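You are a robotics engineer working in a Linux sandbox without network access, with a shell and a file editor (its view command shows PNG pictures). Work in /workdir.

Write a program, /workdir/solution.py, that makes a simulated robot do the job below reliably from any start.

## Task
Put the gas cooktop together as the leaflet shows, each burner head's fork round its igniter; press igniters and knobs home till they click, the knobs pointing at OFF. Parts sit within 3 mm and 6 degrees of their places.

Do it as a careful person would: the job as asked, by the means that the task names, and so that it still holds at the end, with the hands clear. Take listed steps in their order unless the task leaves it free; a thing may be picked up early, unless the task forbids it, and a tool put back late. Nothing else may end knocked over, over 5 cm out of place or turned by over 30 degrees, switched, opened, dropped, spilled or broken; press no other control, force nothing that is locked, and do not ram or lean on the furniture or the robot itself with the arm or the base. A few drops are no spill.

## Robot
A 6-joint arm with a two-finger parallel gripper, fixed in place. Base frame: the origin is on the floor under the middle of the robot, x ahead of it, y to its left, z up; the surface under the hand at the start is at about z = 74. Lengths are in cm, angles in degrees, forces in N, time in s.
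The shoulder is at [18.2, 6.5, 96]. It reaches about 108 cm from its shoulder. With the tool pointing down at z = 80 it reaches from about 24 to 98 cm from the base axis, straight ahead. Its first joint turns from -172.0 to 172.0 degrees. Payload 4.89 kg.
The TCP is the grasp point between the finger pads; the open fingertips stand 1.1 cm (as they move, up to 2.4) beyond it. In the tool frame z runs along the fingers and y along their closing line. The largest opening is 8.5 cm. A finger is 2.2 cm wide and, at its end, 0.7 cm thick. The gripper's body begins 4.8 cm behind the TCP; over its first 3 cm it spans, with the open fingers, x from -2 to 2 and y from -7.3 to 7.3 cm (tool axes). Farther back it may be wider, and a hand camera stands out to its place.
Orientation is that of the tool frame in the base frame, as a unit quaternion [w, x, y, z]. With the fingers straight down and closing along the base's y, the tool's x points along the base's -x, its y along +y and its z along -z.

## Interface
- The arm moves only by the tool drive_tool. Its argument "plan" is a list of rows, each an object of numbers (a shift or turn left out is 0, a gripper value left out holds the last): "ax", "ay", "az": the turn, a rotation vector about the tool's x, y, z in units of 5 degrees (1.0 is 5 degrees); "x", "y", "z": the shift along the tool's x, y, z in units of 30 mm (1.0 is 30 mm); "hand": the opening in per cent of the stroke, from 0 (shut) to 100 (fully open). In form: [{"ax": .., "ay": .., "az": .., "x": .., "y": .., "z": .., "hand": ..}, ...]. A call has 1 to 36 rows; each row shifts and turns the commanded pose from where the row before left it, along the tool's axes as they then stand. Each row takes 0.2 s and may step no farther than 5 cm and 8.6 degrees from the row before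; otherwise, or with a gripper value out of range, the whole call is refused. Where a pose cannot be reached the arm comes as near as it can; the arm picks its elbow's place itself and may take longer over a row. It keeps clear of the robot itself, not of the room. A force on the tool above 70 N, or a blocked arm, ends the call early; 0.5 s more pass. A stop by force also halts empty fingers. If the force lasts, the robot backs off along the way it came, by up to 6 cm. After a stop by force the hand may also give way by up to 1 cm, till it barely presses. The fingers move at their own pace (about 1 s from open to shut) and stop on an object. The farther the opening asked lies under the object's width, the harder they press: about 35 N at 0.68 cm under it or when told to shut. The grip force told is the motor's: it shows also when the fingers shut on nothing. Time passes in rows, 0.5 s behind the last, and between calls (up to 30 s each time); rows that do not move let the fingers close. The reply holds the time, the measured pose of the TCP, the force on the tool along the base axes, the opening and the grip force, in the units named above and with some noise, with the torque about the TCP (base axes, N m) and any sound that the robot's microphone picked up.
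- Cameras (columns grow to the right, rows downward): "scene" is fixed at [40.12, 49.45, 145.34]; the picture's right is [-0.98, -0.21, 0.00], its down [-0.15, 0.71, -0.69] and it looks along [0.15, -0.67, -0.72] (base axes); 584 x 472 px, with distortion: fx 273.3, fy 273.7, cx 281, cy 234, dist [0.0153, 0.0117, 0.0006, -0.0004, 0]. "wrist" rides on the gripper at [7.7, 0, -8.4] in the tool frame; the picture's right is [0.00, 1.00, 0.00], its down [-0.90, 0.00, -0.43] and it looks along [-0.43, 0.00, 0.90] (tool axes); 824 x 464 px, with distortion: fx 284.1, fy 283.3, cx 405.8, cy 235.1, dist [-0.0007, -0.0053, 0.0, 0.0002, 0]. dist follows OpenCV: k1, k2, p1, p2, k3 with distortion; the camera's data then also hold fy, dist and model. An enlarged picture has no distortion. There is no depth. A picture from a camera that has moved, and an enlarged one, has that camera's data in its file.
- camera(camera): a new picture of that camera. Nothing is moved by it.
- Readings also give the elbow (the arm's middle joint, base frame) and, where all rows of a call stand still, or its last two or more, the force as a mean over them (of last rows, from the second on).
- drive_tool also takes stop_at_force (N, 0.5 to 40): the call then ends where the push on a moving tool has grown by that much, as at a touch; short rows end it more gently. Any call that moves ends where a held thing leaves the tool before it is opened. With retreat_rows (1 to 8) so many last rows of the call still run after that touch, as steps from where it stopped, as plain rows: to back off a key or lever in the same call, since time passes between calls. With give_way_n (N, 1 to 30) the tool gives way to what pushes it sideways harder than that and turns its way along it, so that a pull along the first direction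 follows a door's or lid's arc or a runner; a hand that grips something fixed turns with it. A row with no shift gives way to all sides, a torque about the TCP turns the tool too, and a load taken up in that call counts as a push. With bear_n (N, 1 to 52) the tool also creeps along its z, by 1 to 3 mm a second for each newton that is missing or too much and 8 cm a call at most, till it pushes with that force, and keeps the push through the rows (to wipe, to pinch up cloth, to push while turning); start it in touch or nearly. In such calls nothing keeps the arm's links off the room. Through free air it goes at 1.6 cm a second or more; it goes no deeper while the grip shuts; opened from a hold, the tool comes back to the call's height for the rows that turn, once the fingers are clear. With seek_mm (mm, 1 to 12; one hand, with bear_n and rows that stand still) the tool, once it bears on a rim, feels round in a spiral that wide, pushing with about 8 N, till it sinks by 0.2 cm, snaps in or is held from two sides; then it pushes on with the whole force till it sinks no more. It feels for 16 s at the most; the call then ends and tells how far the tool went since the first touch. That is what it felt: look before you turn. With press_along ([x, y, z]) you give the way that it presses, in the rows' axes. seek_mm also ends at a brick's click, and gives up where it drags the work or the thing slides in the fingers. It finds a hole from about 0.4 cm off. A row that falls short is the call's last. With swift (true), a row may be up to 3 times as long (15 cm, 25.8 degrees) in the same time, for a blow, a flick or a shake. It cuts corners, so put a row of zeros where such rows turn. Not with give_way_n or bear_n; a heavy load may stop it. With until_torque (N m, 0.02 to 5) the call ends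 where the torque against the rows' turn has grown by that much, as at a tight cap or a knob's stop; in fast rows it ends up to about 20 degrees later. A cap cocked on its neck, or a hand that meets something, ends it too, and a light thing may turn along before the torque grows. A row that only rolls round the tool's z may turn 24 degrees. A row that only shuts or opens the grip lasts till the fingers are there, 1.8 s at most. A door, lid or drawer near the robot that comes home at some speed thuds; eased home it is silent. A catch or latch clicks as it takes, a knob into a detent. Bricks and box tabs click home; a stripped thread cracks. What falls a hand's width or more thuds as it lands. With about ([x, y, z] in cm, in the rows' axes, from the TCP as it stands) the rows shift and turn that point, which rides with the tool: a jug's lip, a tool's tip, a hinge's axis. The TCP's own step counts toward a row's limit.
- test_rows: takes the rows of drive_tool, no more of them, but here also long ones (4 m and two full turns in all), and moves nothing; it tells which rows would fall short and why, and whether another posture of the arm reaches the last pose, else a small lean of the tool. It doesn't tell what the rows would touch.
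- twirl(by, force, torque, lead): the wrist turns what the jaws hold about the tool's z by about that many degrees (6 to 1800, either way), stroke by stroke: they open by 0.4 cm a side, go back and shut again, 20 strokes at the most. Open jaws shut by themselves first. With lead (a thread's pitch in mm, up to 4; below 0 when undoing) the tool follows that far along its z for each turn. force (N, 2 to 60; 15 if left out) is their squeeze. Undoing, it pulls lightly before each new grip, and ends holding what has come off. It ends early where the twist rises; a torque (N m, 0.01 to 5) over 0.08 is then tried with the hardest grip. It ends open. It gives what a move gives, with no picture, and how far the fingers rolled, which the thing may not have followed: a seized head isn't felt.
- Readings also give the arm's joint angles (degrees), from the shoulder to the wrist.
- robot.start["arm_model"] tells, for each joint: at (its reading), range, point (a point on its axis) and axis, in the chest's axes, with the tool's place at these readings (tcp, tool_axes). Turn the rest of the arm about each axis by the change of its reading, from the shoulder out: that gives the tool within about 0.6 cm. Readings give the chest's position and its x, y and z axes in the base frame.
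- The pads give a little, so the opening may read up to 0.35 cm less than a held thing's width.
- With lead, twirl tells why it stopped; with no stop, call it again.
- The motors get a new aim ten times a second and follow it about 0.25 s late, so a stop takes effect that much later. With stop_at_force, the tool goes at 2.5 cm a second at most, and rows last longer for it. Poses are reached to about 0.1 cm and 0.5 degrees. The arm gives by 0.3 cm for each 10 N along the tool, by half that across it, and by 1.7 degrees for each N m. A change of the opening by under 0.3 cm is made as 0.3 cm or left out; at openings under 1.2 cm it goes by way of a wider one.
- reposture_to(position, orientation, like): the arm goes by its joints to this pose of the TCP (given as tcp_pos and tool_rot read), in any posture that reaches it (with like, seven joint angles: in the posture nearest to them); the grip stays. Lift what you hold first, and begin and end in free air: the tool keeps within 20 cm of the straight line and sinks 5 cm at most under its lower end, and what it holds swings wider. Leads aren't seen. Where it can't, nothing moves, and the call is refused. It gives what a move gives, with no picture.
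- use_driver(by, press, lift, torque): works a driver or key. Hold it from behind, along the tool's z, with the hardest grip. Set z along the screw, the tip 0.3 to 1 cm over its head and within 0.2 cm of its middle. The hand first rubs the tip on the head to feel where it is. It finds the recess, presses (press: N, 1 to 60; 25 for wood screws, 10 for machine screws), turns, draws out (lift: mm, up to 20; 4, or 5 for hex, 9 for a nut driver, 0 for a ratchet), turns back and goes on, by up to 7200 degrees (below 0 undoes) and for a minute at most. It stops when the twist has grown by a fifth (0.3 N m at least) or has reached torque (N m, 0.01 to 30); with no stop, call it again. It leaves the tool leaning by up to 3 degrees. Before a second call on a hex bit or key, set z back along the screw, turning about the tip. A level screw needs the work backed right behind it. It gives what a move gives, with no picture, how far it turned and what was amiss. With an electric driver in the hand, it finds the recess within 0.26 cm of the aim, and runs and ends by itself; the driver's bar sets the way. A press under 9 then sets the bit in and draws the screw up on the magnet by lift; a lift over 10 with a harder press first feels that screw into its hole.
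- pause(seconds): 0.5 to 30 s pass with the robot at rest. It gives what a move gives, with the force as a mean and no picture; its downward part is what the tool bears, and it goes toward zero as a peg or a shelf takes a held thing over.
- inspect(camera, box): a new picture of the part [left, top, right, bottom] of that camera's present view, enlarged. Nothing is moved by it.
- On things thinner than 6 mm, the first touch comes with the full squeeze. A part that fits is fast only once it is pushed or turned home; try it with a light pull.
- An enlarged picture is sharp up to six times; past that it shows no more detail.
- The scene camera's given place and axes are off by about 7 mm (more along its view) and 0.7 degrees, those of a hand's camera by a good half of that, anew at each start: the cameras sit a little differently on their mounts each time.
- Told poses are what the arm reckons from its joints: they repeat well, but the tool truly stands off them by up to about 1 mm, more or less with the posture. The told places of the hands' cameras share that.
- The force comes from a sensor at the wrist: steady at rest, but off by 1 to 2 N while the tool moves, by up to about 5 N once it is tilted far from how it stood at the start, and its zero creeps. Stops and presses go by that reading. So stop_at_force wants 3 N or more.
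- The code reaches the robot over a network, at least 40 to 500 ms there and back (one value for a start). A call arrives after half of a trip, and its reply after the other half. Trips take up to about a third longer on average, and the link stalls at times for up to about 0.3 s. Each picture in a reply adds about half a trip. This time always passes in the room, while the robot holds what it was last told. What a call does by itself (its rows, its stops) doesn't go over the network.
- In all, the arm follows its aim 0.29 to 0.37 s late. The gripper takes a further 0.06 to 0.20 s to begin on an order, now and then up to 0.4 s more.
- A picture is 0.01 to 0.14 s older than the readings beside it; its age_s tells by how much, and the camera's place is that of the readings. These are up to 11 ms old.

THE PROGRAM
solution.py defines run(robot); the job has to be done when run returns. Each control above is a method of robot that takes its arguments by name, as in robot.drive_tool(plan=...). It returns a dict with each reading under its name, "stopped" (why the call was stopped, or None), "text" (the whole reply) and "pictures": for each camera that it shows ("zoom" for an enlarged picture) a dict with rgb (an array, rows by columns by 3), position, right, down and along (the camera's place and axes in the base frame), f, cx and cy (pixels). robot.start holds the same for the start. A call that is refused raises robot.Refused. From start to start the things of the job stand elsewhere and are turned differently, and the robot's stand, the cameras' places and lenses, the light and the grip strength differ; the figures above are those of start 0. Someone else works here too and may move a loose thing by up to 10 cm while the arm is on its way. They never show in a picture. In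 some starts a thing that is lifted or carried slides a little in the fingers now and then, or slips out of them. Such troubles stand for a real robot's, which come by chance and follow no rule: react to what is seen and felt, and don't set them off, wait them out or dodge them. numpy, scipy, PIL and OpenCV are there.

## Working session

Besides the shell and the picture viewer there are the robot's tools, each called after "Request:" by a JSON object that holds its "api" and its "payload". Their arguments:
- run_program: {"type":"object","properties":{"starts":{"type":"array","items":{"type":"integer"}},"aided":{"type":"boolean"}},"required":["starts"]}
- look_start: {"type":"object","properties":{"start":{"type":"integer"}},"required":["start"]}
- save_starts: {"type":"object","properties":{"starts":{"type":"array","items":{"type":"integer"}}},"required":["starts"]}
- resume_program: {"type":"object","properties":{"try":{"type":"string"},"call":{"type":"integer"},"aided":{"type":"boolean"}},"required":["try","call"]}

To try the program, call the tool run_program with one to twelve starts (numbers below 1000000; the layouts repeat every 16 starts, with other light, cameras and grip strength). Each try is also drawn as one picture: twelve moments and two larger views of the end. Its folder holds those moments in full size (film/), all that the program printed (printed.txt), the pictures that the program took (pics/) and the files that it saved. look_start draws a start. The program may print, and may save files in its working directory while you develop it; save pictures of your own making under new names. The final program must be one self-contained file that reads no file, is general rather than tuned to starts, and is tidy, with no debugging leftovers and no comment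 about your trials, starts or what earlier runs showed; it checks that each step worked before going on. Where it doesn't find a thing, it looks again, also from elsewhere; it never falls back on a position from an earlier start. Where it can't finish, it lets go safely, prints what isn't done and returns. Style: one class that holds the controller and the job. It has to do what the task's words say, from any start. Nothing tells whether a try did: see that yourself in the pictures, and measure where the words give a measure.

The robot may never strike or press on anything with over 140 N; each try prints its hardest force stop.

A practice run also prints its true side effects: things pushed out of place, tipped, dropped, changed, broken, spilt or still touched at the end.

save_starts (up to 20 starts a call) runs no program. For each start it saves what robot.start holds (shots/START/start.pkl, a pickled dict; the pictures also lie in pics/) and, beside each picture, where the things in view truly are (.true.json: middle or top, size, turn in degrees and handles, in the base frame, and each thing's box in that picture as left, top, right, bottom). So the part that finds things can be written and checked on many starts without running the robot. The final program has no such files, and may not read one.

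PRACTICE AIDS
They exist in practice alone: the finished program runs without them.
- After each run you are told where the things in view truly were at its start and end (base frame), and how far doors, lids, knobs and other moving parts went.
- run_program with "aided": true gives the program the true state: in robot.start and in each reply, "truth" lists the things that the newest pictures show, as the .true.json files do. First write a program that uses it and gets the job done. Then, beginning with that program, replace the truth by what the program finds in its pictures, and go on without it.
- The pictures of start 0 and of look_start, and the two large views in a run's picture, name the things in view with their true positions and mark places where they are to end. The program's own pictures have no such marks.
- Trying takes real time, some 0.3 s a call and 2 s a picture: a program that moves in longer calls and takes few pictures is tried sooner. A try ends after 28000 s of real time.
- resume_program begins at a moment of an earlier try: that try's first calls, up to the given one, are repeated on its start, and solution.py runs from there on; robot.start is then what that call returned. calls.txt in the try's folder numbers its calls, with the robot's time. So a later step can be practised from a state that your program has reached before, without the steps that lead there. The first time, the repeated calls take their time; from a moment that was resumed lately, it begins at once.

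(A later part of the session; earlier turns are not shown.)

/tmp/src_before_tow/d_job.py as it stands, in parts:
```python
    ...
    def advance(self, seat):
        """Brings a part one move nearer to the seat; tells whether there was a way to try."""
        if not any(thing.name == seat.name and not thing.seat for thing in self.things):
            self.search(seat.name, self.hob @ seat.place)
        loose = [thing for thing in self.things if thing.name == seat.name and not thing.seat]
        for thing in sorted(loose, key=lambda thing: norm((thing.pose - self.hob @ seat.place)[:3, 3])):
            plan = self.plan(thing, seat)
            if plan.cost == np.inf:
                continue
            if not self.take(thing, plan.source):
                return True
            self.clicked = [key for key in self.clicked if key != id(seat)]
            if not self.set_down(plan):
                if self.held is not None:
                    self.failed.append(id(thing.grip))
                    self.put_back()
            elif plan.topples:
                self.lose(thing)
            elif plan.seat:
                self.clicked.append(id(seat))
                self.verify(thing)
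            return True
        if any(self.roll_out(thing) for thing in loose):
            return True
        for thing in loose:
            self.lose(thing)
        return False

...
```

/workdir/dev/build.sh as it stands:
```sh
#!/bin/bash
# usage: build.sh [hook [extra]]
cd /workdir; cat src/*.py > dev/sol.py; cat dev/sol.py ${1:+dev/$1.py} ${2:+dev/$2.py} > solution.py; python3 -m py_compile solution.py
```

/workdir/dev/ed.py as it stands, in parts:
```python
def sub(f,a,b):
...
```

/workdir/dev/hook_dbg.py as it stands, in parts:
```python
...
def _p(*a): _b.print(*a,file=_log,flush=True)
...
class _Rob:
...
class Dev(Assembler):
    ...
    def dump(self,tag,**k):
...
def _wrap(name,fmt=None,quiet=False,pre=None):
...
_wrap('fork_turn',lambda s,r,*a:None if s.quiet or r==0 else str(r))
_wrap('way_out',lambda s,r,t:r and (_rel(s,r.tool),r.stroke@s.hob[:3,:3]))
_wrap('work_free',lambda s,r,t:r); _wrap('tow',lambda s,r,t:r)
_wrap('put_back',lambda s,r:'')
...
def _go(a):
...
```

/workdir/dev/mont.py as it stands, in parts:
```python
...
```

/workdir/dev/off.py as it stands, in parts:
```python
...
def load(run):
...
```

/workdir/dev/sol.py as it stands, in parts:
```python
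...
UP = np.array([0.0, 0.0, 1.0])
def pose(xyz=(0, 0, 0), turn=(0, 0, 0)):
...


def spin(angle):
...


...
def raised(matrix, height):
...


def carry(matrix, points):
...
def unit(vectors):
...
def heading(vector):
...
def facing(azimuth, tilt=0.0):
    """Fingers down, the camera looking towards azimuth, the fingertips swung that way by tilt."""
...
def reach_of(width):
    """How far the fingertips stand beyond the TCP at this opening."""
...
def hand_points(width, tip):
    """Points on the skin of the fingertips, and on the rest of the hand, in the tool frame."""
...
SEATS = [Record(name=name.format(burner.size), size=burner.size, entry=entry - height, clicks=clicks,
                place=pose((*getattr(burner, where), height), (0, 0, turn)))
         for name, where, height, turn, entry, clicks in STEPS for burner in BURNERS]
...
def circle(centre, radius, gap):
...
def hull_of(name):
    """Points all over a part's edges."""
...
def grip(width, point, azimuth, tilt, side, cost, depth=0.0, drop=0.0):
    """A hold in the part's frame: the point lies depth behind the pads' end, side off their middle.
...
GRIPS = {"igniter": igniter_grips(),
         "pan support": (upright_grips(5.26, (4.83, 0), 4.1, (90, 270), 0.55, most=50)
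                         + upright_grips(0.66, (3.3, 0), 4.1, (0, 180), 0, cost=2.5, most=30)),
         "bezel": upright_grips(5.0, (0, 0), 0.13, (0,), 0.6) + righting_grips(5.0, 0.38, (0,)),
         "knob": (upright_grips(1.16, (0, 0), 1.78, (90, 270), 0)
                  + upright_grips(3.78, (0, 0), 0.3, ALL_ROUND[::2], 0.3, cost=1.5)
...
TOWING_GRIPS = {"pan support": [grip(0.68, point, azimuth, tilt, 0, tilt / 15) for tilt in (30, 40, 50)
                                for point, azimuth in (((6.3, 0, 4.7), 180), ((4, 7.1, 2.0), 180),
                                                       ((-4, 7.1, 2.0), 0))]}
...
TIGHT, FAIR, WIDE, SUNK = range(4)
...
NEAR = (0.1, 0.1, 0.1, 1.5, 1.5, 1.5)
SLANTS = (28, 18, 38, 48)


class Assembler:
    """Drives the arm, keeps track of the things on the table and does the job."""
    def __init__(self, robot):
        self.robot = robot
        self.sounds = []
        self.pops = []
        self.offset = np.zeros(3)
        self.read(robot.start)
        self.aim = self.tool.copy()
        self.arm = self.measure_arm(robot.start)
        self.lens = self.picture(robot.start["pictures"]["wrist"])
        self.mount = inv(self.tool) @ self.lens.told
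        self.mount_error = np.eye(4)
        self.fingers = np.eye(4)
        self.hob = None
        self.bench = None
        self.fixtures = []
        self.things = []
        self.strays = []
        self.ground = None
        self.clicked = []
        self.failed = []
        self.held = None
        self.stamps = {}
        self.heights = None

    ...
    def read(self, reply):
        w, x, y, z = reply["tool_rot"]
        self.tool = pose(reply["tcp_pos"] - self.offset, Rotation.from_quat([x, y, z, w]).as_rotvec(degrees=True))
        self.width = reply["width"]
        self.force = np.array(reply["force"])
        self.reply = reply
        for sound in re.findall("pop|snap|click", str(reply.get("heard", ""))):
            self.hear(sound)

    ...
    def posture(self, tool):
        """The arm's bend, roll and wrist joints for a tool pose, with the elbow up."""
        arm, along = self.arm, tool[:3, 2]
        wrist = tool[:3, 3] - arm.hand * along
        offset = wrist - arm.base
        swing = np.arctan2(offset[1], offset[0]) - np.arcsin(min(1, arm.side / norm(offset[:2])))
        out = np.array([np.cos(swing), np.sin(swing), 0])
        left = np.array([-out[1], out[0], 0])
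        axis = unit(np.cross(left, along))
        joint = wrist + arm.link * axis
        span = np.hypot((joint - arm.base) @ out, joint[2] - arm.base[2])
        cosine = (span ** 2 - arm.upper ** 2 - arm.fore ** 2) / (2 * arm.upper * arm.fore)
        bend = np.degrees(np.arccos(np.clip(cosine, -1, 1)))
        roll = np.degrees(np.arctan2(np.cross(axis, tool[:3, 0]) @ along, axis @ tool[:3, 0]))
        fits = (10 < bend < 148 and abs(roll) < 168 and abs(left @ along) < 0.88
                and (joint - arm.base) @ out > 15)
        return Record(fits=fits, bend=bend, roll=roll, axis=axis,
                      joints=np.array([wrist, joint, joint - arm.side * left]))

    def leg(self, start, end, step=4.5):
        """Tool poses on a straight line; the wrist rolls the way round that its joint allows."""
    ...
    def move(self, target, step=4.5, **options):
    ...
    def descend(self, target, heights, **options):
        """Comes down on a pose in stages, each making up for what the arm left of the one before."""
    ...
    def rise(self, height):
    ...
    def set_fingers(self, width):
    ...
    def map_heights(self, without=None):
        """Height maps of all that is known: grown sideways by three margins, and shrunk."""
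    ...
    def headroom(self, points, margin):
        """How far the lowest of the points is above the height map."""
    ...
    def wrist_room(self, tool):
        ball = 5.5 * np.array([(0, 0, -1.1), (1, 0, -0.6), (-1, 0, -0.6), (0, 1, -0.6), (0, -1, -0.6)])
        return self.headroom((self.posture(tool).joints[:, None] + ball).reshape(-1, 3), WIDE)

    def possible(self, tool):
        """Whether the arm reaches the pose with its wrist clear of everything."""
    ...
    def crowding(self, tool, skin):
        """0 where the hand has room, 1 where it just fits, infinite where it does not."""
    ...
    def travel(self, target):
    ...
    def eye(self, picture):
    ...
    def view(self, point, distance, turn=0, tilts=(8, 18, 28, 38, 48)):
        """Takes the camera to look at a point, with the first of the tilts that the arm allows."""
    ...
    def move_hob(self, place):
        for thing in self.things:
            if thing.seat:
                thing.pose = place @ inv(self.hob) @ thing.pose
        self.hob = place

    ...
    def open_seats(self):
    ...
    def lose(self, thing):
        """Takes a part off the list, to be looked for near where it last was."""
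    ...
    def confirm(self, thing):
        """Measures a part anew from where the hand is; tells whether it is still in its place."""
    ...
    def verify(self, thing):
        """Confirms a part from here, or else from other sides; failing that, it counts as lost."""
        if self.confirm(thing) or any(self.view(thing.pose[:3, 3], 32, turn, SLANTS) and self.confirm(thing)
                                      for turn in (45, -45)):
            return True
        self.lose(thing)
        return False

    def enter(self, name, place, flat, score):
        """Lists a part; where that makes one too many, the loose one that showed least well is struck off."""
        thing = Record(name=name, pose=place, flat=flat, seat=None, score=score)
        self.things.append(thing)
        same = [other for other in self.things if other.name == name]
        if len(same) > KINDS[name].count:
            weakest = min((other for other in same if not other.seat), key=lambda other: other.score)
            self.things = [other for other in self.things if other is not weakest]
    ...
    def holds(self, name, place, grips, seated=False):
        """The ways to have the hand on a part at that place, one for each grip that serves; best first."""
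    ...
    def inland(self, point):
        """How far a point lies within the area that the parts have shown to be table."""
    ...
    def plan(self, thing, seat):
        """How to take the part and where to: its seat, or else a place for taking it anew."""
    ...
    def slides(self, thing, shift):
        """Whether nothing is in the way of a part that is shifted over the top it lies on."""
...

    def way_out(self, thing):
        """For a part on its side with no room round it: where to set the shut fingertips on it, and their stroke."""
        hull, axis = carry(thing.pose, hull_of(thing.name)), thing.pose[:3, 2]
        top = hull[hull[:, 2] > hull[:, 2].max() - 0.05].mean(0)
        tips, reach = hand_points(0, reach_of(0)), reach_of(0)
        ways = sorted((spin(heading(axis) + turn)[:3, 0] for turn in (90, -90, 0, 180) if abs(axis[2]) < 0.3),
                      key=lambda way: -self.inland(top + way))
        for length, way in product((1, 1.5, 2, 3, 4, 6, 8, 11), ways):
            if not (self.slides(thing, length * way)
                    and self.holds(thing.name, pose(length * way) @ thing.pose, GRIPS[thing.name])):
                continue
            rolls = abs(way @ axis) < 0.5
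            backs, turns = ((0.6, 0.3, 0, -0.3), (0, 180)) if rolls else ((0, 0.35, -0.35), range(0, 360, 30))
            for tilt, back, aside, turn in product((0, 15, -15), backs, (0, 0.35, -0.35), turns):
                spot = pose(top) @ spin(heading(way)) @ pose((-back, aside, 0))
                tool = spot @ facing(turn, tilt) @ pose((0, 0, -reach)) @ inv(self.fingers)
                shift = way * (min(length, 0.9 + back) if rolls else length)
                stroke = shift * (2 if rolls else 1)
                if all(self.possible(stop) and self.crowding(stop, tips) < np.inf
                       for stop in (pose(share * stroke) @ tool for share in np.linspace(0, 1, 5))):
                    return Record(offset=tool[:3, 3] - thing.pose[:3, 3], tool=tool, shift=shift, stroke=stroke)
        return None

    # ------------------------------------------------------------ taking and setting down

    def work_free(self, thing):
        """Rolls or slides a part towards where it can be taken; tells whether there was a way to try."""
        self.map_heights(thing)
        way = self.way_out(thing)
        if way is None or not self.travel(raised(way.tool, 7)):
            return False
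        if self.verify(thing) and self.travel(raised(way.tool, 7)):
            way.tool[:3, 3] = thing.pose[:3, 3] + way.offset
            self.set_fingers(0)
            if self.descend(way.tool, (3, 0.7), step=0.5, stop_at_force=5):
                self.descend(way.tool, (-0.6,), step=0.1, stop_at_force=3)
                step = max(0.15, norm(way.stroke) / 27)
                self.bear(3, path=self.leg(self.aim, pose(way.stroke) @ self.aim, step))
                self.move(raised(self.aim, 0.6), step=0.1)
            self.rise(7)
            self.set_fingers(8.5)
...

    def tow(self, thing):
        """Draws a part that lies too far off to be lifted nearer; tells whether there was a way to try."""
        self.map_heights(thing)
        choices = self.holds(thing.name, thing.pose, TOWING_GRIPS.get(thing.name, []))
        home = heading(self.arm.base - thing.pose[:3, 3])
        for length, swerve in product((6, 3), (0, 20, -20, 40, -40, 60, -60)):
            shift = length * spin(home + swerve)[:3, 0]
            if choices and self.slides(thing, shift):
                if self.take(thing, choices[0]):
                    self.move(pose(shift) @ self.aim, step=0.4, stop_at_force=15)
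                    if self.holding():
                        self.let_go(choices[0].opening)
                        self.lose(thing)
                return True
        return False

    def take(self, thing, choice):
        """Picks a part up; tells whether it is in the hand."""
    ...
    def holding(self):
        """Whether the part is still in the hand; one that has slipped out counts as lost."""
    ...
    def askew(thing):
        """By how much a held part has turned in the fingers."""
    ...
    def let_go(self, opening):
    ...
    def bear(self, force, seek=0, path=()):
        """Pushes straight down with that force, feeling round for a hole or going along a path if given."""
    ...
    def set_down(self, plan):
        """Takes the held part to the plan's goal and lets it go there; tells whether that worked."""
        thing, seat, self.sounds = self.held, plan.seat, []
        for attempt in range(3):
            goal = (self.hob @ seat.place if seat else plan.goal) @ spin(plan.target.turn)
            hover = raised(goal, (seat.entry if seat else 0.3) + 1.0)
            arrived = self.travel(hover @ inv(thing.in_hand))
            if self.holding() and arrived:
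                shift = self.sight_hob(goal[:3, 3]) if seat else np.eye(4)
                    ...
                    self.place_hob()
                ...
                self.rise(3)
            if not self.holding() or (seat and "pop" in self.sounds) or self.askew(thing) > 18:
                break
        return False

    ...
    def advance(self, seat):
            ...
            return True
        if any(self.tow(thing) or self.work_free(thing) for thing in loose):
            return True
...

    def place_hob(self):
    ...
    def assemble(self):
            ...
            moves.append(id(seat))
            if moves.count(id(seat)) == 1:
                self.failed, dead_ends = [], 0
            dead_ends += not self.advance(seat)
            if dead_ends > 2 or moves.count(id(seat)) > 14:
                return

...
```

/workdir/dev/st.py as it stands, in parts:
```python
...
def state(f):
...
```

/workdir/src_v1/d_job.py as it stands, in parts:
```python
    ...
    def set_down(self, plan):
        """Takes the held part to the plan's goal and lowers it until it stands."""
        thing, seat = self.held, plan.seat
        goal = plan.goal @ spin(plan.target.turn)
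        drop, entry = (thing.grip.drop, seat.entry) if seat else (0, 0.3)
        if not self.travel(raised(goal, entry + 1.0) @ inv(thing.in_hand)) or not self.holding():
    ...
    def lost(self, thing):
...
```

```bash
cd /workdir && grep -l "blocked" runs/*/log.txt; grep -n "336\|366" runs/035_start13/calls.txt | head -4; cd dev; cat > t20.py <<'E'
from st import *
a,d,_=state('/workdir/runs/035_start13/plan355.pkl')
print(a.arm); m=pickle.load(open('/workdir/runs/035_start13/start.pkl','rb'))['arm_model']
for k in m: print(k,np.round(m[k],1).tolist())
t=a.things[d['thing']]; r=a.plan(t,SEATS[d['seat']])
tool=raised(r.goal@spin(r.target.turn)@r.source.grip.tool@inv(a.fingers),2.24)
p=a.posture(tool); print(tool[:3,3],p.bend,p.joints,carry(inv(a.hob),p.joints),a.wrist_room(tool))
arm=a.arm; j=p.joints[2]; off=j-arm.base; span=norm(off); 
lift=np.arccos((arm.upper**2+span**2-arm.fore**2)/(2*arm.upper*span)); u=unit(off); n=unit(UP-u*u[2])
el=arm.base+arm.upper*(np.cos(lift)*u+np.sin(lift)*n); print('elbow',el,carry(inv(a.hob),el))
pts=np.vstack([carry(t.pose,hull_of(t.name)) for t in a.things if t.seat])
for nm,(A,B) in dict(fore=(el,j),fore2=(el+p.joints[1]-j,p.joints[1]),w1=(j,p.joints[1]),w2=(p.joints[1],p.joints[0])).items():
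    S=np.linspace(A,B,60); D=norm(S[:,None]-pts[None],axis=2); i,k=np.unravel_index(D.argmin(),D.shape); print(nm,D.min(),i,carry(inv(a.hob),S[i]),carry(inv(a.hob),pts[k]))
E
python3 t20.py; ls /workdir/runs/035_start13/film | head -20
```

```text
runs/020_start14/log.txt
runs/035_start13/log.txt
139:139 336.7 s drive_tool
336:336 712.4 s drive_tool
366:366 769.2 s drive_tool
633:633 1336.2 s drive_tool
namespace(base=array([ 6.  , -0.01, 96.01]), upper=42.50422324869414, fore=39.20950356100072, hand=24.20551399999999, side=13.40114196496272, link=9.996276008601079)
at [-48.2, -15.3, 0.0, 116.2, 100.9, 90.1, -48.2]
range [[-170.0, 170.0], [-95.0, 112.0], [0.0, 0.0], [2.0, 164.0], [-66.0, 273.0], [-170.0, 170.0], [-175.0, 175.0]]
point [[6.0, 0.0, 0.0], [16.3, 9.2, 0.0], [16.3, 9.2, 0.0], [-1.0, 8.8, 41.0], [24.7, -19.8, 33.6], [34.2, -11.4, 33.6], [40.8, -18.8, 23.6]]
axis [[0.0, 0.0, 1.0], [0.7, 0.7, 0.0], [0.0, 0.0, 0.0], [0.7, 0.7, 0.0], [-0.7, -0.7, 0.0], [-0.7, 0.7, -0.0], [-0.0, -0.0, -1.0]]
00_0s.png
01_85s.png
02_198s.png
03_488s.png
04_829s.png
05_1136s.png
06_1559s.png
07_2132s.png
08_2768s.png
09_3403s.png
10_3977s.png
11_4533s.pngTraceback (most recent call last):
  File "/workdir/dev/t20.py", line 4, in <module>
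    for k in m: print(k,np.round(m[k],1).tolist())
                        ~~~~~~~~^^^^^^^^
    return _wrapfunc(a, 'round', decimals=decimals, out=out)
    return _wrapit(obj, method, *args, **kwds)
    result = getattr(arr, method)(*args, **kwds)
numpy._core._exceptions._UFuncOutputCastingError: Cannot cast ufunc 'multiply' output from dtype('float64') to dtype('bool') with casting rule 'same_kind'
```

```bash
cd /workdir/dev; sed -i '/^for k in m/d' t20.py; python3 t20.py; grep -n -B6 -A3 blocked ../runs/020_start14/log.txt | cut -c1-170 | head -40; ls ../runs/035_start13/pics | head -3; python3 - <<'E'
import pickle
m=pickle.load(open('/workdir/runs/035_start13/start.pkl','rb'))['arm_model']; print({k:v for k,v in m.items() if k not in('at','range','point','axis')})
E
```

```text
namespace(base=array([ 6.  , -0.01, 96.01]), upper=42.50422324869414, fore=39.20950356100072, hand=24.20551399999999, side=13.40114196496272, link=9.996276008601079)
[ 92.92 -13.62  82.48] 78.32653905119545 [[ 76.86  -4.35  98.04]
 [ 70.5   -2.72  90.5 ]
 [ 67.17 -15.7   90.5 ]] [[-22.73  -8.15  19.05]
 [-19.4  -13.81  11.51]
 [ -7.86  -7.    11.51]] 3.2143161277738272
elbow [ 40.8   -8.94 118.72] [  5.98 -30.44  39.73]
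fore 6.903580590649777 59 [-7.86 -7.   11.51] [-8.07 -3.91  5.34]
fore2 14.087276632058773 59 [-19.4  -13.81  11.51] [-15.66  -3.7    2.44]
w1 6.903580590649777 0 [-7.86 -7.   11.51] [-8.07 -3.91  5.34]
w2 14.087276632058773 0 [-19.4  -13.81  11.51] [-15.66  -3.7    2.44]
160-#252 lower (False, '(0.16 0.07 2.07|-0.1 0.1 0.1)', 'Fz', -2.4) 
161-#253 set_down False 
162-   fit#255 pan support d=(0.17 -0.02 -0.10|-0.2 -3.2 -0.2) o0.64 i0.56 s0.99 
163-   fit#256 pan support d=(0.55 -0.01 -0.05|-0.2 -3.6 -0.1) o0.70 i0.42 s0.98 
164-   fit#256 pan support d=(0.00 0.00 0.00|-0.0 0.0 -0.0) o0.70 i0.41 s0.98 
165-#256 gauge GAUGE FAILED 
166:   #258 stop=6 stop: row 3: the arm was blocked (forearm on something outside) F [0.2, -0.1, -2.5] w 0.71 z 82.18 
167-#258 lower (False, '(-0.20 0.11 1.85|0.3 0.3 0.3)', 'Fz', -2.5) 
168-   fit#261 pan support d=(0.14 0.01 0.14|-0.3 -2.9 0.1) o0.69 i0.71 s0.98 
169:   #262 stop=6 stop: row 4: the arm was blocked (forearm on something outside) F [0.4, 0.3, -3.5] w 0.71 z 82.8 
170-#262 lower (False, '(-0.10 0.09 2.73|0.3 -1.4 0.1)', 'Fz', -3.5) 
171:   #264  stop: row 6: the arm was blocked (forearm on something outside) F [0.7, 0.9, -4.0] w 0.71 z 84.98 
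172-#264 travel False 
173-#265 set_down False 
174-   #266 stop=4 stop: row 4: touch F [0.4, 0.9, -4.2] w 0.71 z 87.16 
000_scene.json
000_scene.png
000_wrist.json
{'slides': [False, False, False, False, False, False, False], 'tcp': [40.8, -18.87, 9.42], 'tool_axes': [[-1.0, 0.0002, 0.0012], [0.0002, 1.0, -0.0018], [-0.0012, -0.0018, -1.0]]}
```

View /workdir/runs/035_start13/film/04_829s.png

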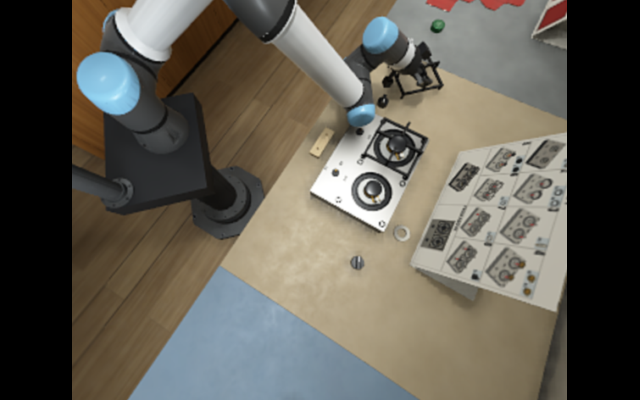

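```bash
cd /workdir && cat > solution.py <<'E'
import pickle, cv2, numpy as np
def run(robot):
    s=robot.start
    print({k:v for k,v in s.items() if k not in('pictures','text','arm_model')})
    p=robot.camera(camera='scene')['pictures']['scene']
    cv2.imwrite('scene.png',p['rgb'][...,::-1])
    z=robot.inspect(camera='scene',box=[150,130,340,284])['pictures']['zoom']
    cv2.imwrite('zoom.png',z['rgb'][...,::-1])
    pickle.dump((dict(s),p,z),open('s.pkl','wb'))
E
```

```text
(no output)
```

Request:
{"api": "resume_program", "payload": {"try": "035_start13", "call": 366}}

```text
start 13: the program ran to its end; ended at 770 s after 2 calls; force stops 0; side effects: gas support large is still touched; picture: runs/036_start13/film.png
truly, at the start (base frame, cm): two-burner cooktop body middle [66.5, -26.2, 77.6], turned -135.0 degrees; large drip ring middle [84.0, 9.8, 74.6], turned 52.0 degrees; large burner head middle [94.0, -14.7, 75.0], turned -151.0 degrees; large flame cap middle [85.6, -10.7, 74.7], turned -43.0 degrees; pan support middle [111.1, -5.2, 76.7], turned -16.0 degrees; chrome bezel middle [73.0, 1.5, 74.4], turned 9.0 degrees; small drip ring middle [26.7, -46.6, 74.6], turned 112.0 degrees; small burner head middle [65.4, -65.4, 75.0], turned -165.0 degrees; small flame cap middle [41.2, -36.9, 74.7], turned 41.0 degrees; pan support middle [41.8, -60.0, 76.7], turned -134.0 degrees; chrome bezel middle [69.6, -48.5, 74.4], turned -65.0 degrees; gas knob middle [79.4, -3.0, 75.5], turned 149.0 degrees; white igniter middle [43.4, -21.1, 74.6], turned -74.0 degrees; gas knob middle [54.0, -53.4, 75.5], turned -21.0 degrees; white igniter middle [42.8, -28.0, 74.6], turned 16.0 degrees; igniter holder middle [54.2, -13.1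, 74.8], turned -135.0 degrees
truly, at the end (base frame, cm): two-burner cooktop body middle [66.3, -26.3, 77.6], turned -135.0 degrees; large drip ring middle [74.7, -23.1, 79.6], turned 23.0 degrees; large burner head middle [74.7, -23.8, 81.0], turned -90.0 degrees; large flame cap middle [74.7, -23.1, 82.1], turned -103.0 degrees; pan support middle [96.2, -9.6, 78.9], turned -30.0 degrees; small drip ring middle [63.2, -34.8, 79.6], turned 157.0 degrees; small burner head middle [63.2, -35.5, 81.0], turned -90.0 degrees; small flame cap middle [63.2, -34.7, 82.1], turned 56.0 degrees; pan support middle [74.7, -23.2, 81.7], turned -135.0 degrees; chrome bezel middle [69.6, -48.5, 74.4], turned -65.0 degrees; gas knob middle [79.4, -3.0, 75.5], turned 149.0 degrees; white igniter middle [63.2, -38.0, 81.4], turned 138.0 degrees; gas knob middle [54.0, -53.4, 75.5], turned -21.0 degrees; white igniter middle [74.7, -26.9, 81.4], turned -12.0 degrees; gas cooktop leaflet middle [90.1, -49.4, 87.3], turned -135.0 degrees; igniter holder middle [54.2, -13.1, 74.8], turned -135.0 degrees
{'stopped': 'stopped in row 2: the arm was blocked (forearm on something outside); the commanded pose is now the measured one', 't': 769.2, 'tcp_pos': [92.72, -13.2, 83.05], 'tool_rot': [0.409, 0.239, 0.874, -0.108], 'force': [0.2, 0.0, -5.0], 'torque': [-0.15, 0.01, -0.08], 'width': 5.28, 'finger_force': 30.8, 'joint angles': [-14.1, 56.9, 0.0, 78.9, 184.7, 102.2, 11.0], 'elbow': [40.71, -8.01, 119.2], "joints allow a turn about the tool's z of": [160.0, -180.0], 'the forearm leant on something, up to 81 N': '', 'chest position': [0.01, -0.01, 96.01], 'chest axes': [[1.0, -0.0001, -0.0001], [0.0001, 1.0, 0.0], [0.0001, 0.0, 1.0]], 'hardest press of base, trunk or arm so far': '82 N',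 'stops so far': 4, 'stopped in row 2': 'the arm was blocked (forearm on something outside); the commanded pose is now the measured one'}
```

View /workdir/runs/036_start13/zoom.png

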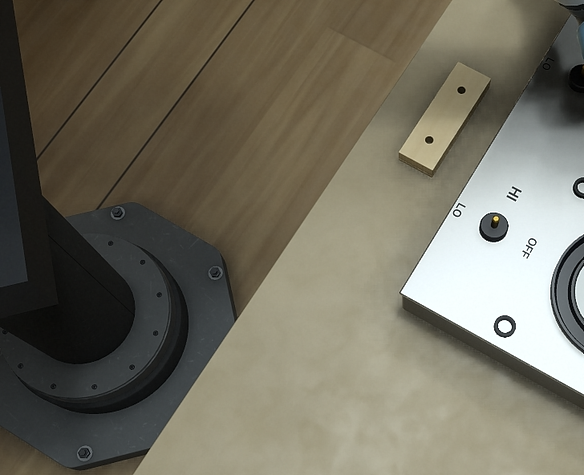

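```bash
cd /workdir/dev; cat > t21.py <<'E'
from st import *
a,d,_=state('/workdir/runs/035_start13/plan355.pkl')
s,p,z=pickle.load(open('/workdir/runs/036_start13/s.pkl','rb'))
a.read(s); P=a.posture(a.tool); print('model',P.joints)
m=pickle.load(open('/workdir/runs/035_start13/start.pkl','rb'))['arm_model']
T=np.eye(4); pts=[]
for k in range(7):
    pt0=np.array(m['point'][k])+(0,0,96); pts.append(carry(T,pt0))
    T=T@pose(pt0)@pose(turn=np.array(m['axis'][k])*(s['joint angles'][k]-m['at'][k]))@pose(-pt0)
print(np.array(pts)); print(carry(T,np.array(m['tcp'])+(0,0,96)))
print(carry(inv(a.hob),np.array(pts)))
E
python3 t21.py
```

```text
model [[ 76.66  -3.9   98.59]
 [ 70.29  -2.3   91.06]
 [ 67.04 -15.3   91.06]]
[[  6.     0.    96.  ]
 [  9.36  13.38  96.  ]
 [  9.36  13.38  96.  ]
 [ 40.7   -7.99 119.22]
 [ 67.21 -14.65  91.11]
 [ 70.3   -2.34  91.1 ]
 [ 83.31  -7.78  92.22]]
[ 92.73 -13.23  83.08]
[[ 24.24 -61.39  17.01]
 [ 12.39 -68.46  17.01]
 [ 12.39 -68.46  17.01]
 [  5.38 -31.18  40.23]
 [ -8.63  -7.71  12.12]
 [-19.53 -14.22  12.11]
 [-24.86  -1.17  13.23]]
```

```bash
cd /workdir && cat > solution.py <<'E'
import pickle, cv2, numpy as np
def run(robot):
    z=robot.inspect(camera='scene',box=[300,70,440,183])['pictures']['zoom']
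    cv2.imwrite('zoom.png',z['rgb'][...,::-1])
E
```

```text
(no output)
```

Request:
{"api": "resume_program", "payload": {"try": "035_start13", "call": 366}}

```text
start 13: the program ran to its end; ended at 770 s after 1 calls; force stops 0; side effects: gas support large is still touched; picture: runs/037_start13/film.png
truly, at the start (base frame, cm): two-burner cooktop body middle [66.5, -26.2, 77.6], turned -135.0 degrees; large drip ring middle [84.0, 9.8, 74.6], turned 52.0 degrees; large burner head middle [94.0, -14.7, 75.0], turned -151.0 degrees; large flame cap middle [85.6, -10.7, 74.7], turned -43.0 degrees; pan support middle [111.1, -5.2, 76.7], turned -16.0 degrees; chrome bezel middle [73.0, 1.5, 74.4], turned 9.0 degrees; small drip ring middle [26.7, -46.6, 74.6], turned 112.0 degrees; small burner head middle [65.4, -65.4, 75.0], turned -165.0 degrees; small flame cap middle [41.2, -36.9, 74.7], turned 41.0 degrees; pan support middle [41.8, -60.0, 76.7], turned -134.0 degrees; chrome bezel middle [69.6, -48.5, 74.4], turned -65.0 degrees; gas knob middle [79.4, -3.0, 75.5], turned 149.0 degrees; white igniter middle [43.4, -21.1, 74.6], turned -74.0 degrees; gas knob middle [54.0, -53.4, 75.5], turned -21.0 degrees; white igniter middle [42.8, -28.0, 74.6], turned 16.0 degrees; igniter holder middle [54.2, -13.1, 74.8], turned -135.0 degrees
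truly, at the end (base frame, cm): two-burner cooktop body middle [66.3, -26.3, 77.6], turned -135.0 degrees; large drip ring middle [74.7, -23.1, 79.6], turned 23.0 degrees; large burner head middle [74.7, -23.8, 81.0], turned -90.0 degrees; large flame cap middle [74.7, -23.1, 82.1], turned -103.0 degrees; pan support middle [96.2, -9.6, 78.9], turned -30.0 degrees; small drip ring middle [63.2, -34.8, 79.6], turned 157.0 degrees; small burner head middle [63.2, -35.5, 81.0], turned -90.0 degrees; small flame cap middle [63.2, -34.7, 82.1], turned 56.0 degrees; pan support middle [74.7, -23.2, 81.7], turned -135.0 degrees; chrome bezel middle [69.6, -48.5, 74.4], turned -65.0 degrees; gas knob middle [79.4, -3.0, 75.5], turned 149.0 degrees; white igniter middle [63.2, -38.0, 81.4], turned 138.0 degrees; gas knob middle [54.0, -53.4, 75.5], turned -21.0 degrees; white igniter middle [74.7, -26.9, 81.4], turned -12.0 degrees; gas cooktop leaflet middle [90.1, -49.4, 87.3], turned -135.0 degrees; igniter holder middle [54.2, -13.1, 74.8], turned -135.0 degrees
```

View /workdir/runs/037_start13/zoom.png

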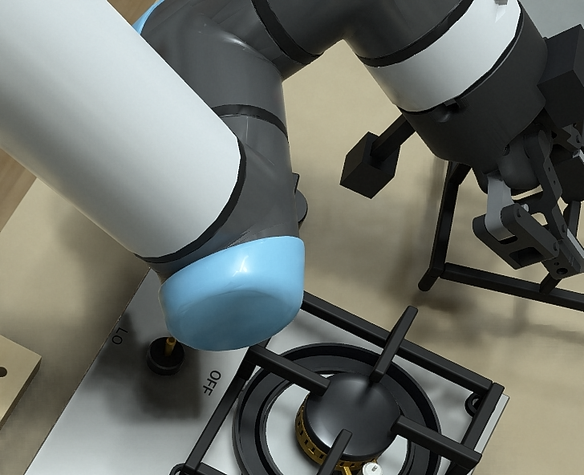

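```bash
cd /workdir && cp dev/sol.py /tmp/sol_old.py && python3 - <<'E'
import sys; sys.path.insert(0,'dev')
from ed import sub
# forearm in the clearance model
sub('src/b_arm.py','''        fits = (10 < bend < 148 and abs(roll) < 168 and abs(left @ along) < 0.88
                and (joint - arm.base) @ out > 15)
        return Record(fits=fits, bend=bend, roll=roll, axis=axis,
                      joints=np.array([wrist, joint, joint - arm.side * left]))
''','''        fits = 10 < bend < 148 and abs(roll) < 168 and abs(left @ along) < 0.88 and ahead > 15
        slope = np.arctan2(above, ahead) - np.arcsin(min(1, arm.upper * np.sin(np.radians(bend)) / span))
        fore, end = np.cos(slope) * out + np.sin(slope) * UP, joint - arm.side * left
        spine = [wrist, (wrist + joint) / 2, joint, (joint + end) / 2, end, end + 3.5 * fore, end - 7 * fore]
        return Record(fits=fits, bend=bend, roll=roll, spine=np.array(spine))
''')
sub('src/b_arm.py','''        span = np.hypot((joint - arm.base) @ out, joint[2] - arm.base[2])
''','''        ahead, above = (joint - arm.base) @ out, joint[2] - arm.base[2]
        span = np.hypot(ahead, above)
''')
sub('src/b_arm.py','''"""The arm's bend, roll and wrist joints for a tool pose, with the elbow up."""''','''"""For a tool pose, with the elbow up: the arm's bend and roll, and points along its wrist and forearm."""''')
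sub('src/b_arm.py','''        ball = 5.5 * np.array([(0, 0, -1.1), (1, 0, -0.6), (-1, 0, -0.6), (0, 1, -0.6), (0, -1, -0.6)])
        return self.headroom((self.posture(tool).joints[:, None] + ball).reshape(-1, 3), WIDE)
''','''        return self.headroom((self.posture(tool).spine[:, None] + UNDERSIDE).reshape(-1, 3), WIDE)
''')
sub('src/b_arm.py','''SLANTS = (28, 18, 38, 48)
''','''SLANTS = (28, 18, 38, 48)
# The lower half of a ball as thick as the arm's wrist.
UNDERSIDE = np.vstack([circle(-np.sqrt(5.5 ** 2 - r ** 2) * UP, r, 2.6)[0] for r in (0.5, 2.8, 4.8)])
''')
sub('src/b_arm.py','''        self.reply = reply
        for sound''','''        self.reply = reply
        self.blocked = self.blocked or "blocked" in str(reply.get("stopped"))
        for sound''')
sub('src/b_arm.py','''        self.pops = []
''','''        self.pops = []
        self.blocked = False
''')
sub('src/d_job.py','''        thing, seat, self.sounds = self.held, plan.seat, []
''','''        thing, seat = self.held, plan.seat
        self.sounds, self.blocked = [], False
''')
sub('src/d_job.py','''            if not self.holding() or (seat and "pop" in self.sounds) or self.askew(thing) > 18:
                break''','''            if not self.holding() or self.blocked or (seat and "pop" in self.sounds) or self.askew(thing) > 18:
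                break''')
# cooktop that has shifted
sub('src/c_see.py','''                thing.pose = place @ inv(self.hob) @ thing.pose
''','''                thing.pose = place @ thing.seat.place
''')
sub('src/d_job.py','''        """Confirms a part from here, or else from other sides; failing that, it counts as lost."""
        if self.confirm(thing) or any(self.view(thing.pose[:3, 3], 32, turn, SLANTS) and self.confirm(thing)
                                      for turn in (45, -45)):
            return True
        self.lose(thing)
        return False
''','''        """Confirms a part from here, or else from other sides; failing that, it counts as lost."""
        def shows(*turns):
            return any(self.view(thing.pose[:3, 3], 32, turn, SLANTS) and self.confirm(thing) for turn in turns)

        if self.confirm(thing) or shows(45, -45) or (thing.seat and self.hob_has_moved() and shows(0, 45, -45)):
            return True
        self.lose(thing)
        return False

    def hob_has_moved(self):
        """Measures the cooktop anew; tells whether it stands elsewhere than it was thought to."""
        before = self.hob
        return self.place_hob() and max(norm(((self.hob - before) @ seat.place)[:3, 3]) for seat in SEATS) > 0.06
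''')
sub('src/d_job.py','''            if moves.count(id(seat)) == 1:
                self.failed, dead_ends = [], 0
''','''            if moves.count(id(seat)) == 1:
                self.failed, dead_ends = [], 0
            if moves.count(id(seat)) % 5 == 0:
                self.place_hob()
''')
# rolling only
s=open('src/d_job.py').read()
a=s.index('    def way_out(self'); b=s.index('    def tow(self')
s=s[:a]+'''    def way_out(self, thing):
        """For a part on its side with no room round it: where to set the shut fingertips on it, and its roll."""
        hull, axis = carry(thing.pose, hull_of(thing.name)), thing.pose[:3, 2]
        top = hull[hull[:, 2] > hull[:, 2].max() - 0.05].mean(0)
        tips, reach = hand_points(0, reach_of(0)), reach_of(0)
        ways = sorted((sign * unit(np.cross(axis, UP)) for sign in (1, -1) if abs(axis[2]) < 0.3),
                      key=lambda way: -self.inland(top + way))
        for length, way in product((1, 1.5, 2, 3, 4, 6), ways):
            if not (self.slides(thing, length * way)
                    and self.holds(thing.name, pose(length * way) @ thing.pose, GRIPS[thing.name])):
                continue
            for tilt, back, aside, turn in product((0, 15, -15), (0.6, 0.3, 0, -0.3), (0, 0.35, -0.35), (0, 180)):
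                tool = pose(top - back * way) @ facing(heading(way) + turn, tilt) @ pose((0, aside, -reach))
                tool, roll = tool @ inv(self.fingers), pose(min(length, 0.9 + back) * way)
                if all(self.possible(stop) and self.crowding(stop, tips) < np.inf
                       for stop in (tool, roll @ tool, roll @ roll @ tool)):
                    return Record(offset=tool[:3, 3] - thing.pose[:3, 3], tool=tool, roll=roll)
        return None

    # ------------------------------------------------------------ taking and setting down

    def roll_out(self, thing):
        """Rolls a part towards where it can be taken; tells whether there was a way to try."""
        self.map_heights(thing)
        way = self.way_out(thing)
        if way is None or not self.travel(raised(way.tool, 7)):
            return False
        if self.verify(thing) and self.travel(raised(way.tool, 7)):
            way.tool[:3, 3] = thing.pose[:3, 3] + way.offset
            self.set_fingers(0)
            if self.descend(way.tool, (3, 0.7), step=0.5, stop_at_force=5):
                self.descend(way.tool, (-0.6,), step=0.1, stop_at_force=3)
                self.bear(3, path=self.leg(self.aim, way.roll @ way.roll @ self.aim, 0.15))
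                self.move(raised(self.aim, 0.6), step=0.1)
            self.rise(7)
            self.set_fingers(8.5)
            thing.pose = way.roll @ thing.pose
            self.lose(thing)
        return True

'''+s[b:]
s=s.replace('self.work_free(thing)','self.roll_out(thing)')
open('src/d_job.py','w').write(s)
sub('dev/hook_dbg.py',"r.stroke@s.hob[:3,:3]))\n_wrap('work_free',lambda s,r,t:r);","(inv(s.hob)@r.roll@s.hob)[:2,3]))\n_wrap('hob_has_moved',lambda s,r:r); _wrap('roll_out',lambda s,r,t:r);")
E
grep -n "\.axis\|\.joints" src/*.py; dev/build.sh hook_dbg; cd dev; cat > t22.py <<'E'
# regression of the planner against the former clearance model, on the recorded states
from st import *
import importlib.util
sp=importlib.util.spec_from_file_location('old','/tmp/sol_old.py'); old=importlib.util.module_from_spec(sp); sp.loader.exec_module(old)
a,d,_=state('/workdir/runs/035_start13/plan355.pkl'); s,p,z=pickle.load(open('/workdir/runs/036_start13/s.pkl','rb')); a.read(s)
print('room at the touch',a.wrist_room(a.tool),a.posture(a.tool).spine[4:])
runs={}
for r in sorted(glob.glob('/workdir/runs/03[1-2]_start*')+glob.glob('/workdir/runs/02[59]_start*')): runs[int(r.split('start')[1])%16]=r
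for k,r in sorted(runs.items())[int(sys.argv[1])::2]:
    for f in sorted(glob.glob(r+'/plan*.pkl')):
        a,d,_=state(f); t=a.things[d['thing']]; new=a.plan(t,SEATS[d['seat']])
        b,d,_=state(f); t=b.things[d['thing']]; b.posture=lambda tool,b=b: old.Assembler.posture(b,tool); b.wrist_room=lambda tool,b=b: old.Assembler.wrist_room(b,tool)
        o=b.plan(t,SEATS[d['seat']]); 
        if o.cost<np.inf:
            room=min(a.wrist_room(x@o.source.grip.tool) for x in (t.pose@spin(o.source.turn),o.goal@spin(o.target.turn)))
            if abs(new.cost-o.cost)>0.05 or room<3: print(k,f[-11:-4],t.name,'old %.1f'%o.cost,o.source.grip.tilt,'room %.1f'%room,'new %.1f'%new.cost,new.cost<np.inf and (new.source.grip.tilt,bool(new.seat)),flush=True)
E
(OMP_NUM_THREADS=1 python3 t22.py 0 > /tmp/mc1.txt 2>&1 & OMP_NUM_THREADS=1 python3 t22.py 1 > /tmp/mc2.txt 2>&1; wait); cat /tmp/mc1.txt /tmp/mc2.txt
```

```text
room at the touch -1.2641028009609983 [[ 67.04 -15.3   91.06]
 [ 69.4  -15.89  88.54]
 [ 62.31 -14.12  96.08]]
2 plan134 large burner head old 3.4 -50 room 1.2 new 3.4 (-50, False)
4 plan231 pan support old 4.4 50 room 0.9 new 4.4 (50, True)
12 plan104 igniter old 1.3 35 room -0.6 new 1.5 (-45, True)
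14 plan104 igniter old 1.2 35 room -0.1 new 1.5 (-45, True)
room at the touch -1.2641028009609983 [[ 67.04 -15.3   91.06]
 [ 69.4  -15.89  88.54]
 [ 62.31 -14.12  96.08]]
5 plan089 igniter old 1.3 35 room -0.4 new 1.4 (-45, True)
7 plan079 igniter old 1.4 35 room 2.2 new 1.4 (35, True)
9 plan217 pan support old 4.1 50 room 2.2 new 4.1 (50, False)
```

```bash
cd /workdir && grep -n "def tow\|def roll_out\|def slides\|def hob_has_moved\|UNDERSIDE\|self.blocked\|work_free" src/*.py && cat > dev/x_far.py <<'E'
# practice only: pushes the far support farther out, and later shifts the cooktop by a seated support
class Far(Dev):
    shifted=False
    def prepare(self):
        ok=super().prepare()
        t=max([t for t in self.things if t.name=='pan support'],key=lambda t:norm(t.pose[:2,3]-self.arm.base[:2]))
        self.map_heights(t); out=unit((t.pose[:3,3]-self.arm.base)*(1,1,0))
        for L in np.arange(12,0,-0.5):
            ch=self.holds(t.name,pose(L*out)@t.pose,TOWING_GRIPS[t.name])
            if ch and self.slides(t,L*out): break
        L-=1.5
        _p('INJECT push',L,norm((t.pose[:3,3]-self.arm.base)[:2])+L)
        if self.take(t,ch[0]):
            self.move(pose(L*out)@self.aim,step=0.4,stop_at_force=15); self.let_go(ch[0].opening); self.lose(t)
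        return ok
    def advance(self,seat):
        r=super().advance(seat)
        if len(self.open_seats())==3 and not self.shifted:
            self.shifted=True; d=0.3+0.25*(int(abs(self.hob[0,3]))%3)
            _p('#%d INJECT the model of the cooktop is off by'%self.robot.n,d)
            m=pose((d*0.8,-d*0.6,0)); self.hob=m@self.hob
            for t in self.things:
                if t.seat: t.pose=m@t.pose
        return r
def run(robot): _go(Far(_Rob(robot)))
E
dev/build.sh hook_dbg x_far && echo built
```

```text
src/b_arm.py:13:UNDERSIDE = np.vstack([circle(-np.sqrt(5.5 ** 2 - r ** 2) * UP, r, 2.6)[0] for r in (0.5, 2.8, 4.8)])
src/b_arm.py:23:        self.blocked = False
src/b_arm.py:52:        self.blocked = self.blocked or "blocked" in str(reply.get("stopped"))
src/b_arm.py:186:        return self.headroom((self.posture(tool).spine[:, None] + UNDERSIDE).reshape(-1, 3), WIDE)
src/d_job.py:48:    def hob_has_moved(self):
src/d_job.py:252:    def slides(self, thing, shift):
src/d_job.py:279:    def roll_out(self, thing):
src/d_job.py:298:    def tow(self, thing):
src/d_job.py:460:        self.sounds, self.blocked = [], False
src/d_job.py:479:            if not self.holding() or self.blocked or (seat and "pop" in self.sounds) or self.askew(thing) > 18:
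built
```

Request:
{"api": "run_program", "payload": {"starts": [9,13,14]}}

```text
start 9: the program ran to its end; ended at 456 s after 249 calls; force stops 0; side effects: none; picture: runs/038_start9/film.png
truly, at the start (base frame, cm): two-burner cooktop body middle [70.0, -28.8, 77.6], turned -135.0 degrees; large drip ring middle [96.5, 5.8, 74.6], turned -102.0 degrees; large burner head middle [76.0, 4.1, 75.0], turned -79.0 degrees; large flame cap middle [82.2, -7.4, 74.7], turned -107.0 degrees; pan support middle [111.6, -15.1, 76.7], turned -100.0 degrees; chrome bezel middle [93.9, -31.9, 74.4], turned 106.0 degrees; small drip ring middle [40.7, -58.3, 74.6], turned 128.0 degrees; small burner head middle [61.3, -55.9, 75.0], turned -71.0 degrees; small flame cap middle [52.5, -44.4, 74.7], turned 93.0 degrees; pan support middle [54.6, -69.7, 76.7], turned 126.0 degrees; chrome bezel middle [32.7, -44.7, 74.4], turned -159.0 degrees; gas knob middle [66.0, -8.9, 75.5], turned -112.0 degrees; white igniter middle [52.7, -14.9, 74.6], turned -150.0 degrees; gas knob middle [39.3, -35.3, 75.5], turned 61.0 degrees; white igniter middle [48.9, -27.7, 74.6], turned -173.0 degrees; igniter holder middle [57.8, -16.6, 74.8], turned -135.0 degrees
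truly, at the end (base frame, cm): two-burner cooktop body middle [70.0, -28.9, 77.6], turned -135.0 degrees; large drip ring middle [78.5, -25.7, 79.6], turned -133.0 degrees; large burner head middle [78.4, -26.4, 81.0], turned -90.0 degrees; large flame cap middle [78.5, -25.7, 82.1], turned -167.0 degrees; pan support middle [118.5, -16.1, 76.7], turned -100.0 degrees; chrome bezel middle [93.9, -31.9, 74.4], turned 106.0 degrees; small drip ring middle [66.9, -37.2, 79.6], turned 157.0 degrees; small burner head middle [66.8, -38.0, 81.0], turned -90.0 degrees; small flame cap middle [66.9, -37.3, 82.1], turned 152.0 degrees; pan support middle [78.4, -25.6, 81.7], turned 135.0 degrees; gas knob middle [66.0, -8.9, 75.5], turned -112.0 degrees; white igniter middle [78.4, -29.4, 81.4], turned -152.0 degrees; white igniter middle [66.8, -40.5, 81.4], turned -94.0 degrees; igniter holder middle [57.8, -16.6, 74.8], turned -135.0 degrees; gas cooktop leaflet middle [91.5, -55.6, 87.3], turned -134.0 degrees
truly, parts that move: red mailer right inner wall turns from 90 (shut) to 0 (open) degrees: 0 at the start, 0 to 0 on the way, 0 at the end
Not done: the pan support of the small burner.
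Not done: the bezel of the large burner.
Not done: the bezel of the small burner.
Not done: the knob of the large burner.
Not done: the knob of the small burner.

start 13: the program ran to its end; ended at 723 s after 394 calls; force stops 0; side effects: none; picture: runs/038_start13/film.png
truly, at the start (base frame, cm): two-burner cooktop body middle [66.5, -26.2, 77.6], turned -135.0 degrees; large drip ring middle [84.0, 9.8, 74.6], turned 52.0 degrees; large burner head middle [94.0, -14.7, 75.0], turned -151.0 degrees; large flame cap middle [85.6, -10.7, 74.7], turned -43.0 degrees; pan support middle [111.1, -5.2, 76.7], turned -16.0 degrees; chrome bezel middle [73.0, 1.5, 74.4], turned 9.0 degrees; small drip ring middle [26.7, -46.6, 74.6], turned 112.0 degrees; small burner head middle [65.4, -65.4, 75.0], turned -165.0 degrees; small flame cap middle [41.2, -36.9, 74.7], turned 41.0 degrees; pan support middle [41.8, -60.0, 76.7], turned -134.0 degrees; chrome bezel middle [69.6, -48.5, 74.4], turned -65.0 degrees; gas knob middle [79.4, -3.0, 75.5], turned 149.0 degrees; white igniter middle [43.4, -21.1, 74.6], turned -74.0 degrees; gas knob middle [54.0, -53.4, 75.5], turned -21.0 degrees; white igniter middle [42.8, -28.0, 74.6], turned 16.0 degrees; igniter holder middle [54.2, -13.1, 74.8], turned -135.0 degrees
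truly, at the end (base frame, cm): two-burner cooktop body middle [66.5, -26.2, 77.6], turned -135.0 degrees; large drip ring middle [74.9, -23.1, 79.6], turned 22.0 degrees; large burner head middle [74.9, -23.7, 81.0], turned -90.0 degrees; large flame cap middle [74.8, -23.0, 82.1], turned -103.0 degrees; pan support middle [63.4, -34.6, 81.7], turned -45.0 degrees; chrome bezel middle [66.4, -14.6, 79.4], turned -36.0 degrees; small drip ring middle [63.3, -34.7, 79.6], turned 156.0 degrees; small burner head middle [63.3, -35.3, 81.0], turned -90.0 degrees; small flame cap middle [63.3, -34.6, 82.1], turned 56.0 degrees; pan support middle [75.0, -23.1, 81.7], turned -135.0 degrees; chrome bezel middle [54.8, -26.2, 79.4], turned -64.0 degrees; gas knob middle [66.4, -14.5, 81.4], turned -135.0 degrees; white igniter middle [63.3, -37.9, 81.4], turned -67.0 degrees; gas knob middle [54.8, -26.2, 81.4], turned -135.0 degrees; white igniter middle [74.9, -26.8, 81.4], turned -151.0 degrees; igniter holder middle [54.2, -13.1, 74.8], turned -135.0 degrees

start 14: the program ran to its end; ended at 707 s after 381 calls; force stops 0; side effects: none; picture: runs/038_start14/film.png
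truly, at the start (base frame, cm): two-burner cooktop body middle [76.5, -23.7, 77.6], turned -127.0 degrees; large drip ring middle [95.7, 14.0, 74.6], turned 116.0 degrees; large burner head middle [102.9, -12.6, 75.0], turned 175.0 degrees; large flame cap middle [91.5, -3.4, 74.7], turned -128.0 degrees; pan support middle [110.0, 2.3, 76.7], turned 43.0 degrees; chrome bezel middle [85.5, 1.2, 74.4], turned 129.0 degrees; small drip ring middle [46.9, -39.3, 74.6], turned 62.0 degrees; small burner head middle [68.4, -50.6, 75.0], turned -66.0 degrees; small flame cap middle [62.3, -43.3, 74.7], turned 111.0 degrees; pan support middle [64.9, -69.2, 76.7], turned 81.0 degrees; chrome bezel middle [52.9, -18.6, 74.4], turned -42.0 degrees; gas knob middle [81.6, 9.1, 75.5], turned 165.0 degrees; white igniter middle [71.2, -2.8, 74.6], turned 83.0 degrees; gas knob middle [43.2, -25.8, 75.5], turned 146.0 degrees; white igniter middle [64.9, -2.4, 74.6], turned 9.0 degrees; igniter holder middle [64.8, -9.5, 74.8], turned -135.0 degrees
truly, at the end (base frame, cm): two-burner cooktop body middle [76.5, -23.7, 77.6], turned -127.0 degrees; large drip ring middle [84.3, -19.4, 79.6], turned 97.0 degrees; large burner head middle [84.4, -20.0, 81.0], turned -82.0 degrees; large flame cap middle [84.3, -19.4, 82.1], turned -164.0 degrees; pan support middle [74.7, -32.5, 81.7], turned 53.0 degrees; chrome bezel middle [74.7, -12.2, 79.4], turned 122.0 degrees; small drip ring middle [74.6, -32.5, 79.6], turned 85.0 degrees; small burner head middle [74.7, -33.2, 81.0], turned -81.0 degrees; small flame cap middle [74.6, -32.5, 82.1], turned 165.0 degrees; pan support middle [84.4, -19.4, 81.7], turned 144.0 degrees; chrome bezel middle [65.0, -25.4, 79.4], turned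 -49.0 degrees; gas knob middle [74.7, -12.2, 81.4], turned -127.0 degrees; white igniter middle [84.9, -23.0, 81.4], turned 143.0 degrees; gas knob middle [64.9, -25.4, 81.4], turned -128.0 degrees; white igniter middle [75.1, -35.7, 81.4], turned -94.0 degrees; igniter holder middle [64.8, -9.5, 74.8], turned -135.0 degrees
```

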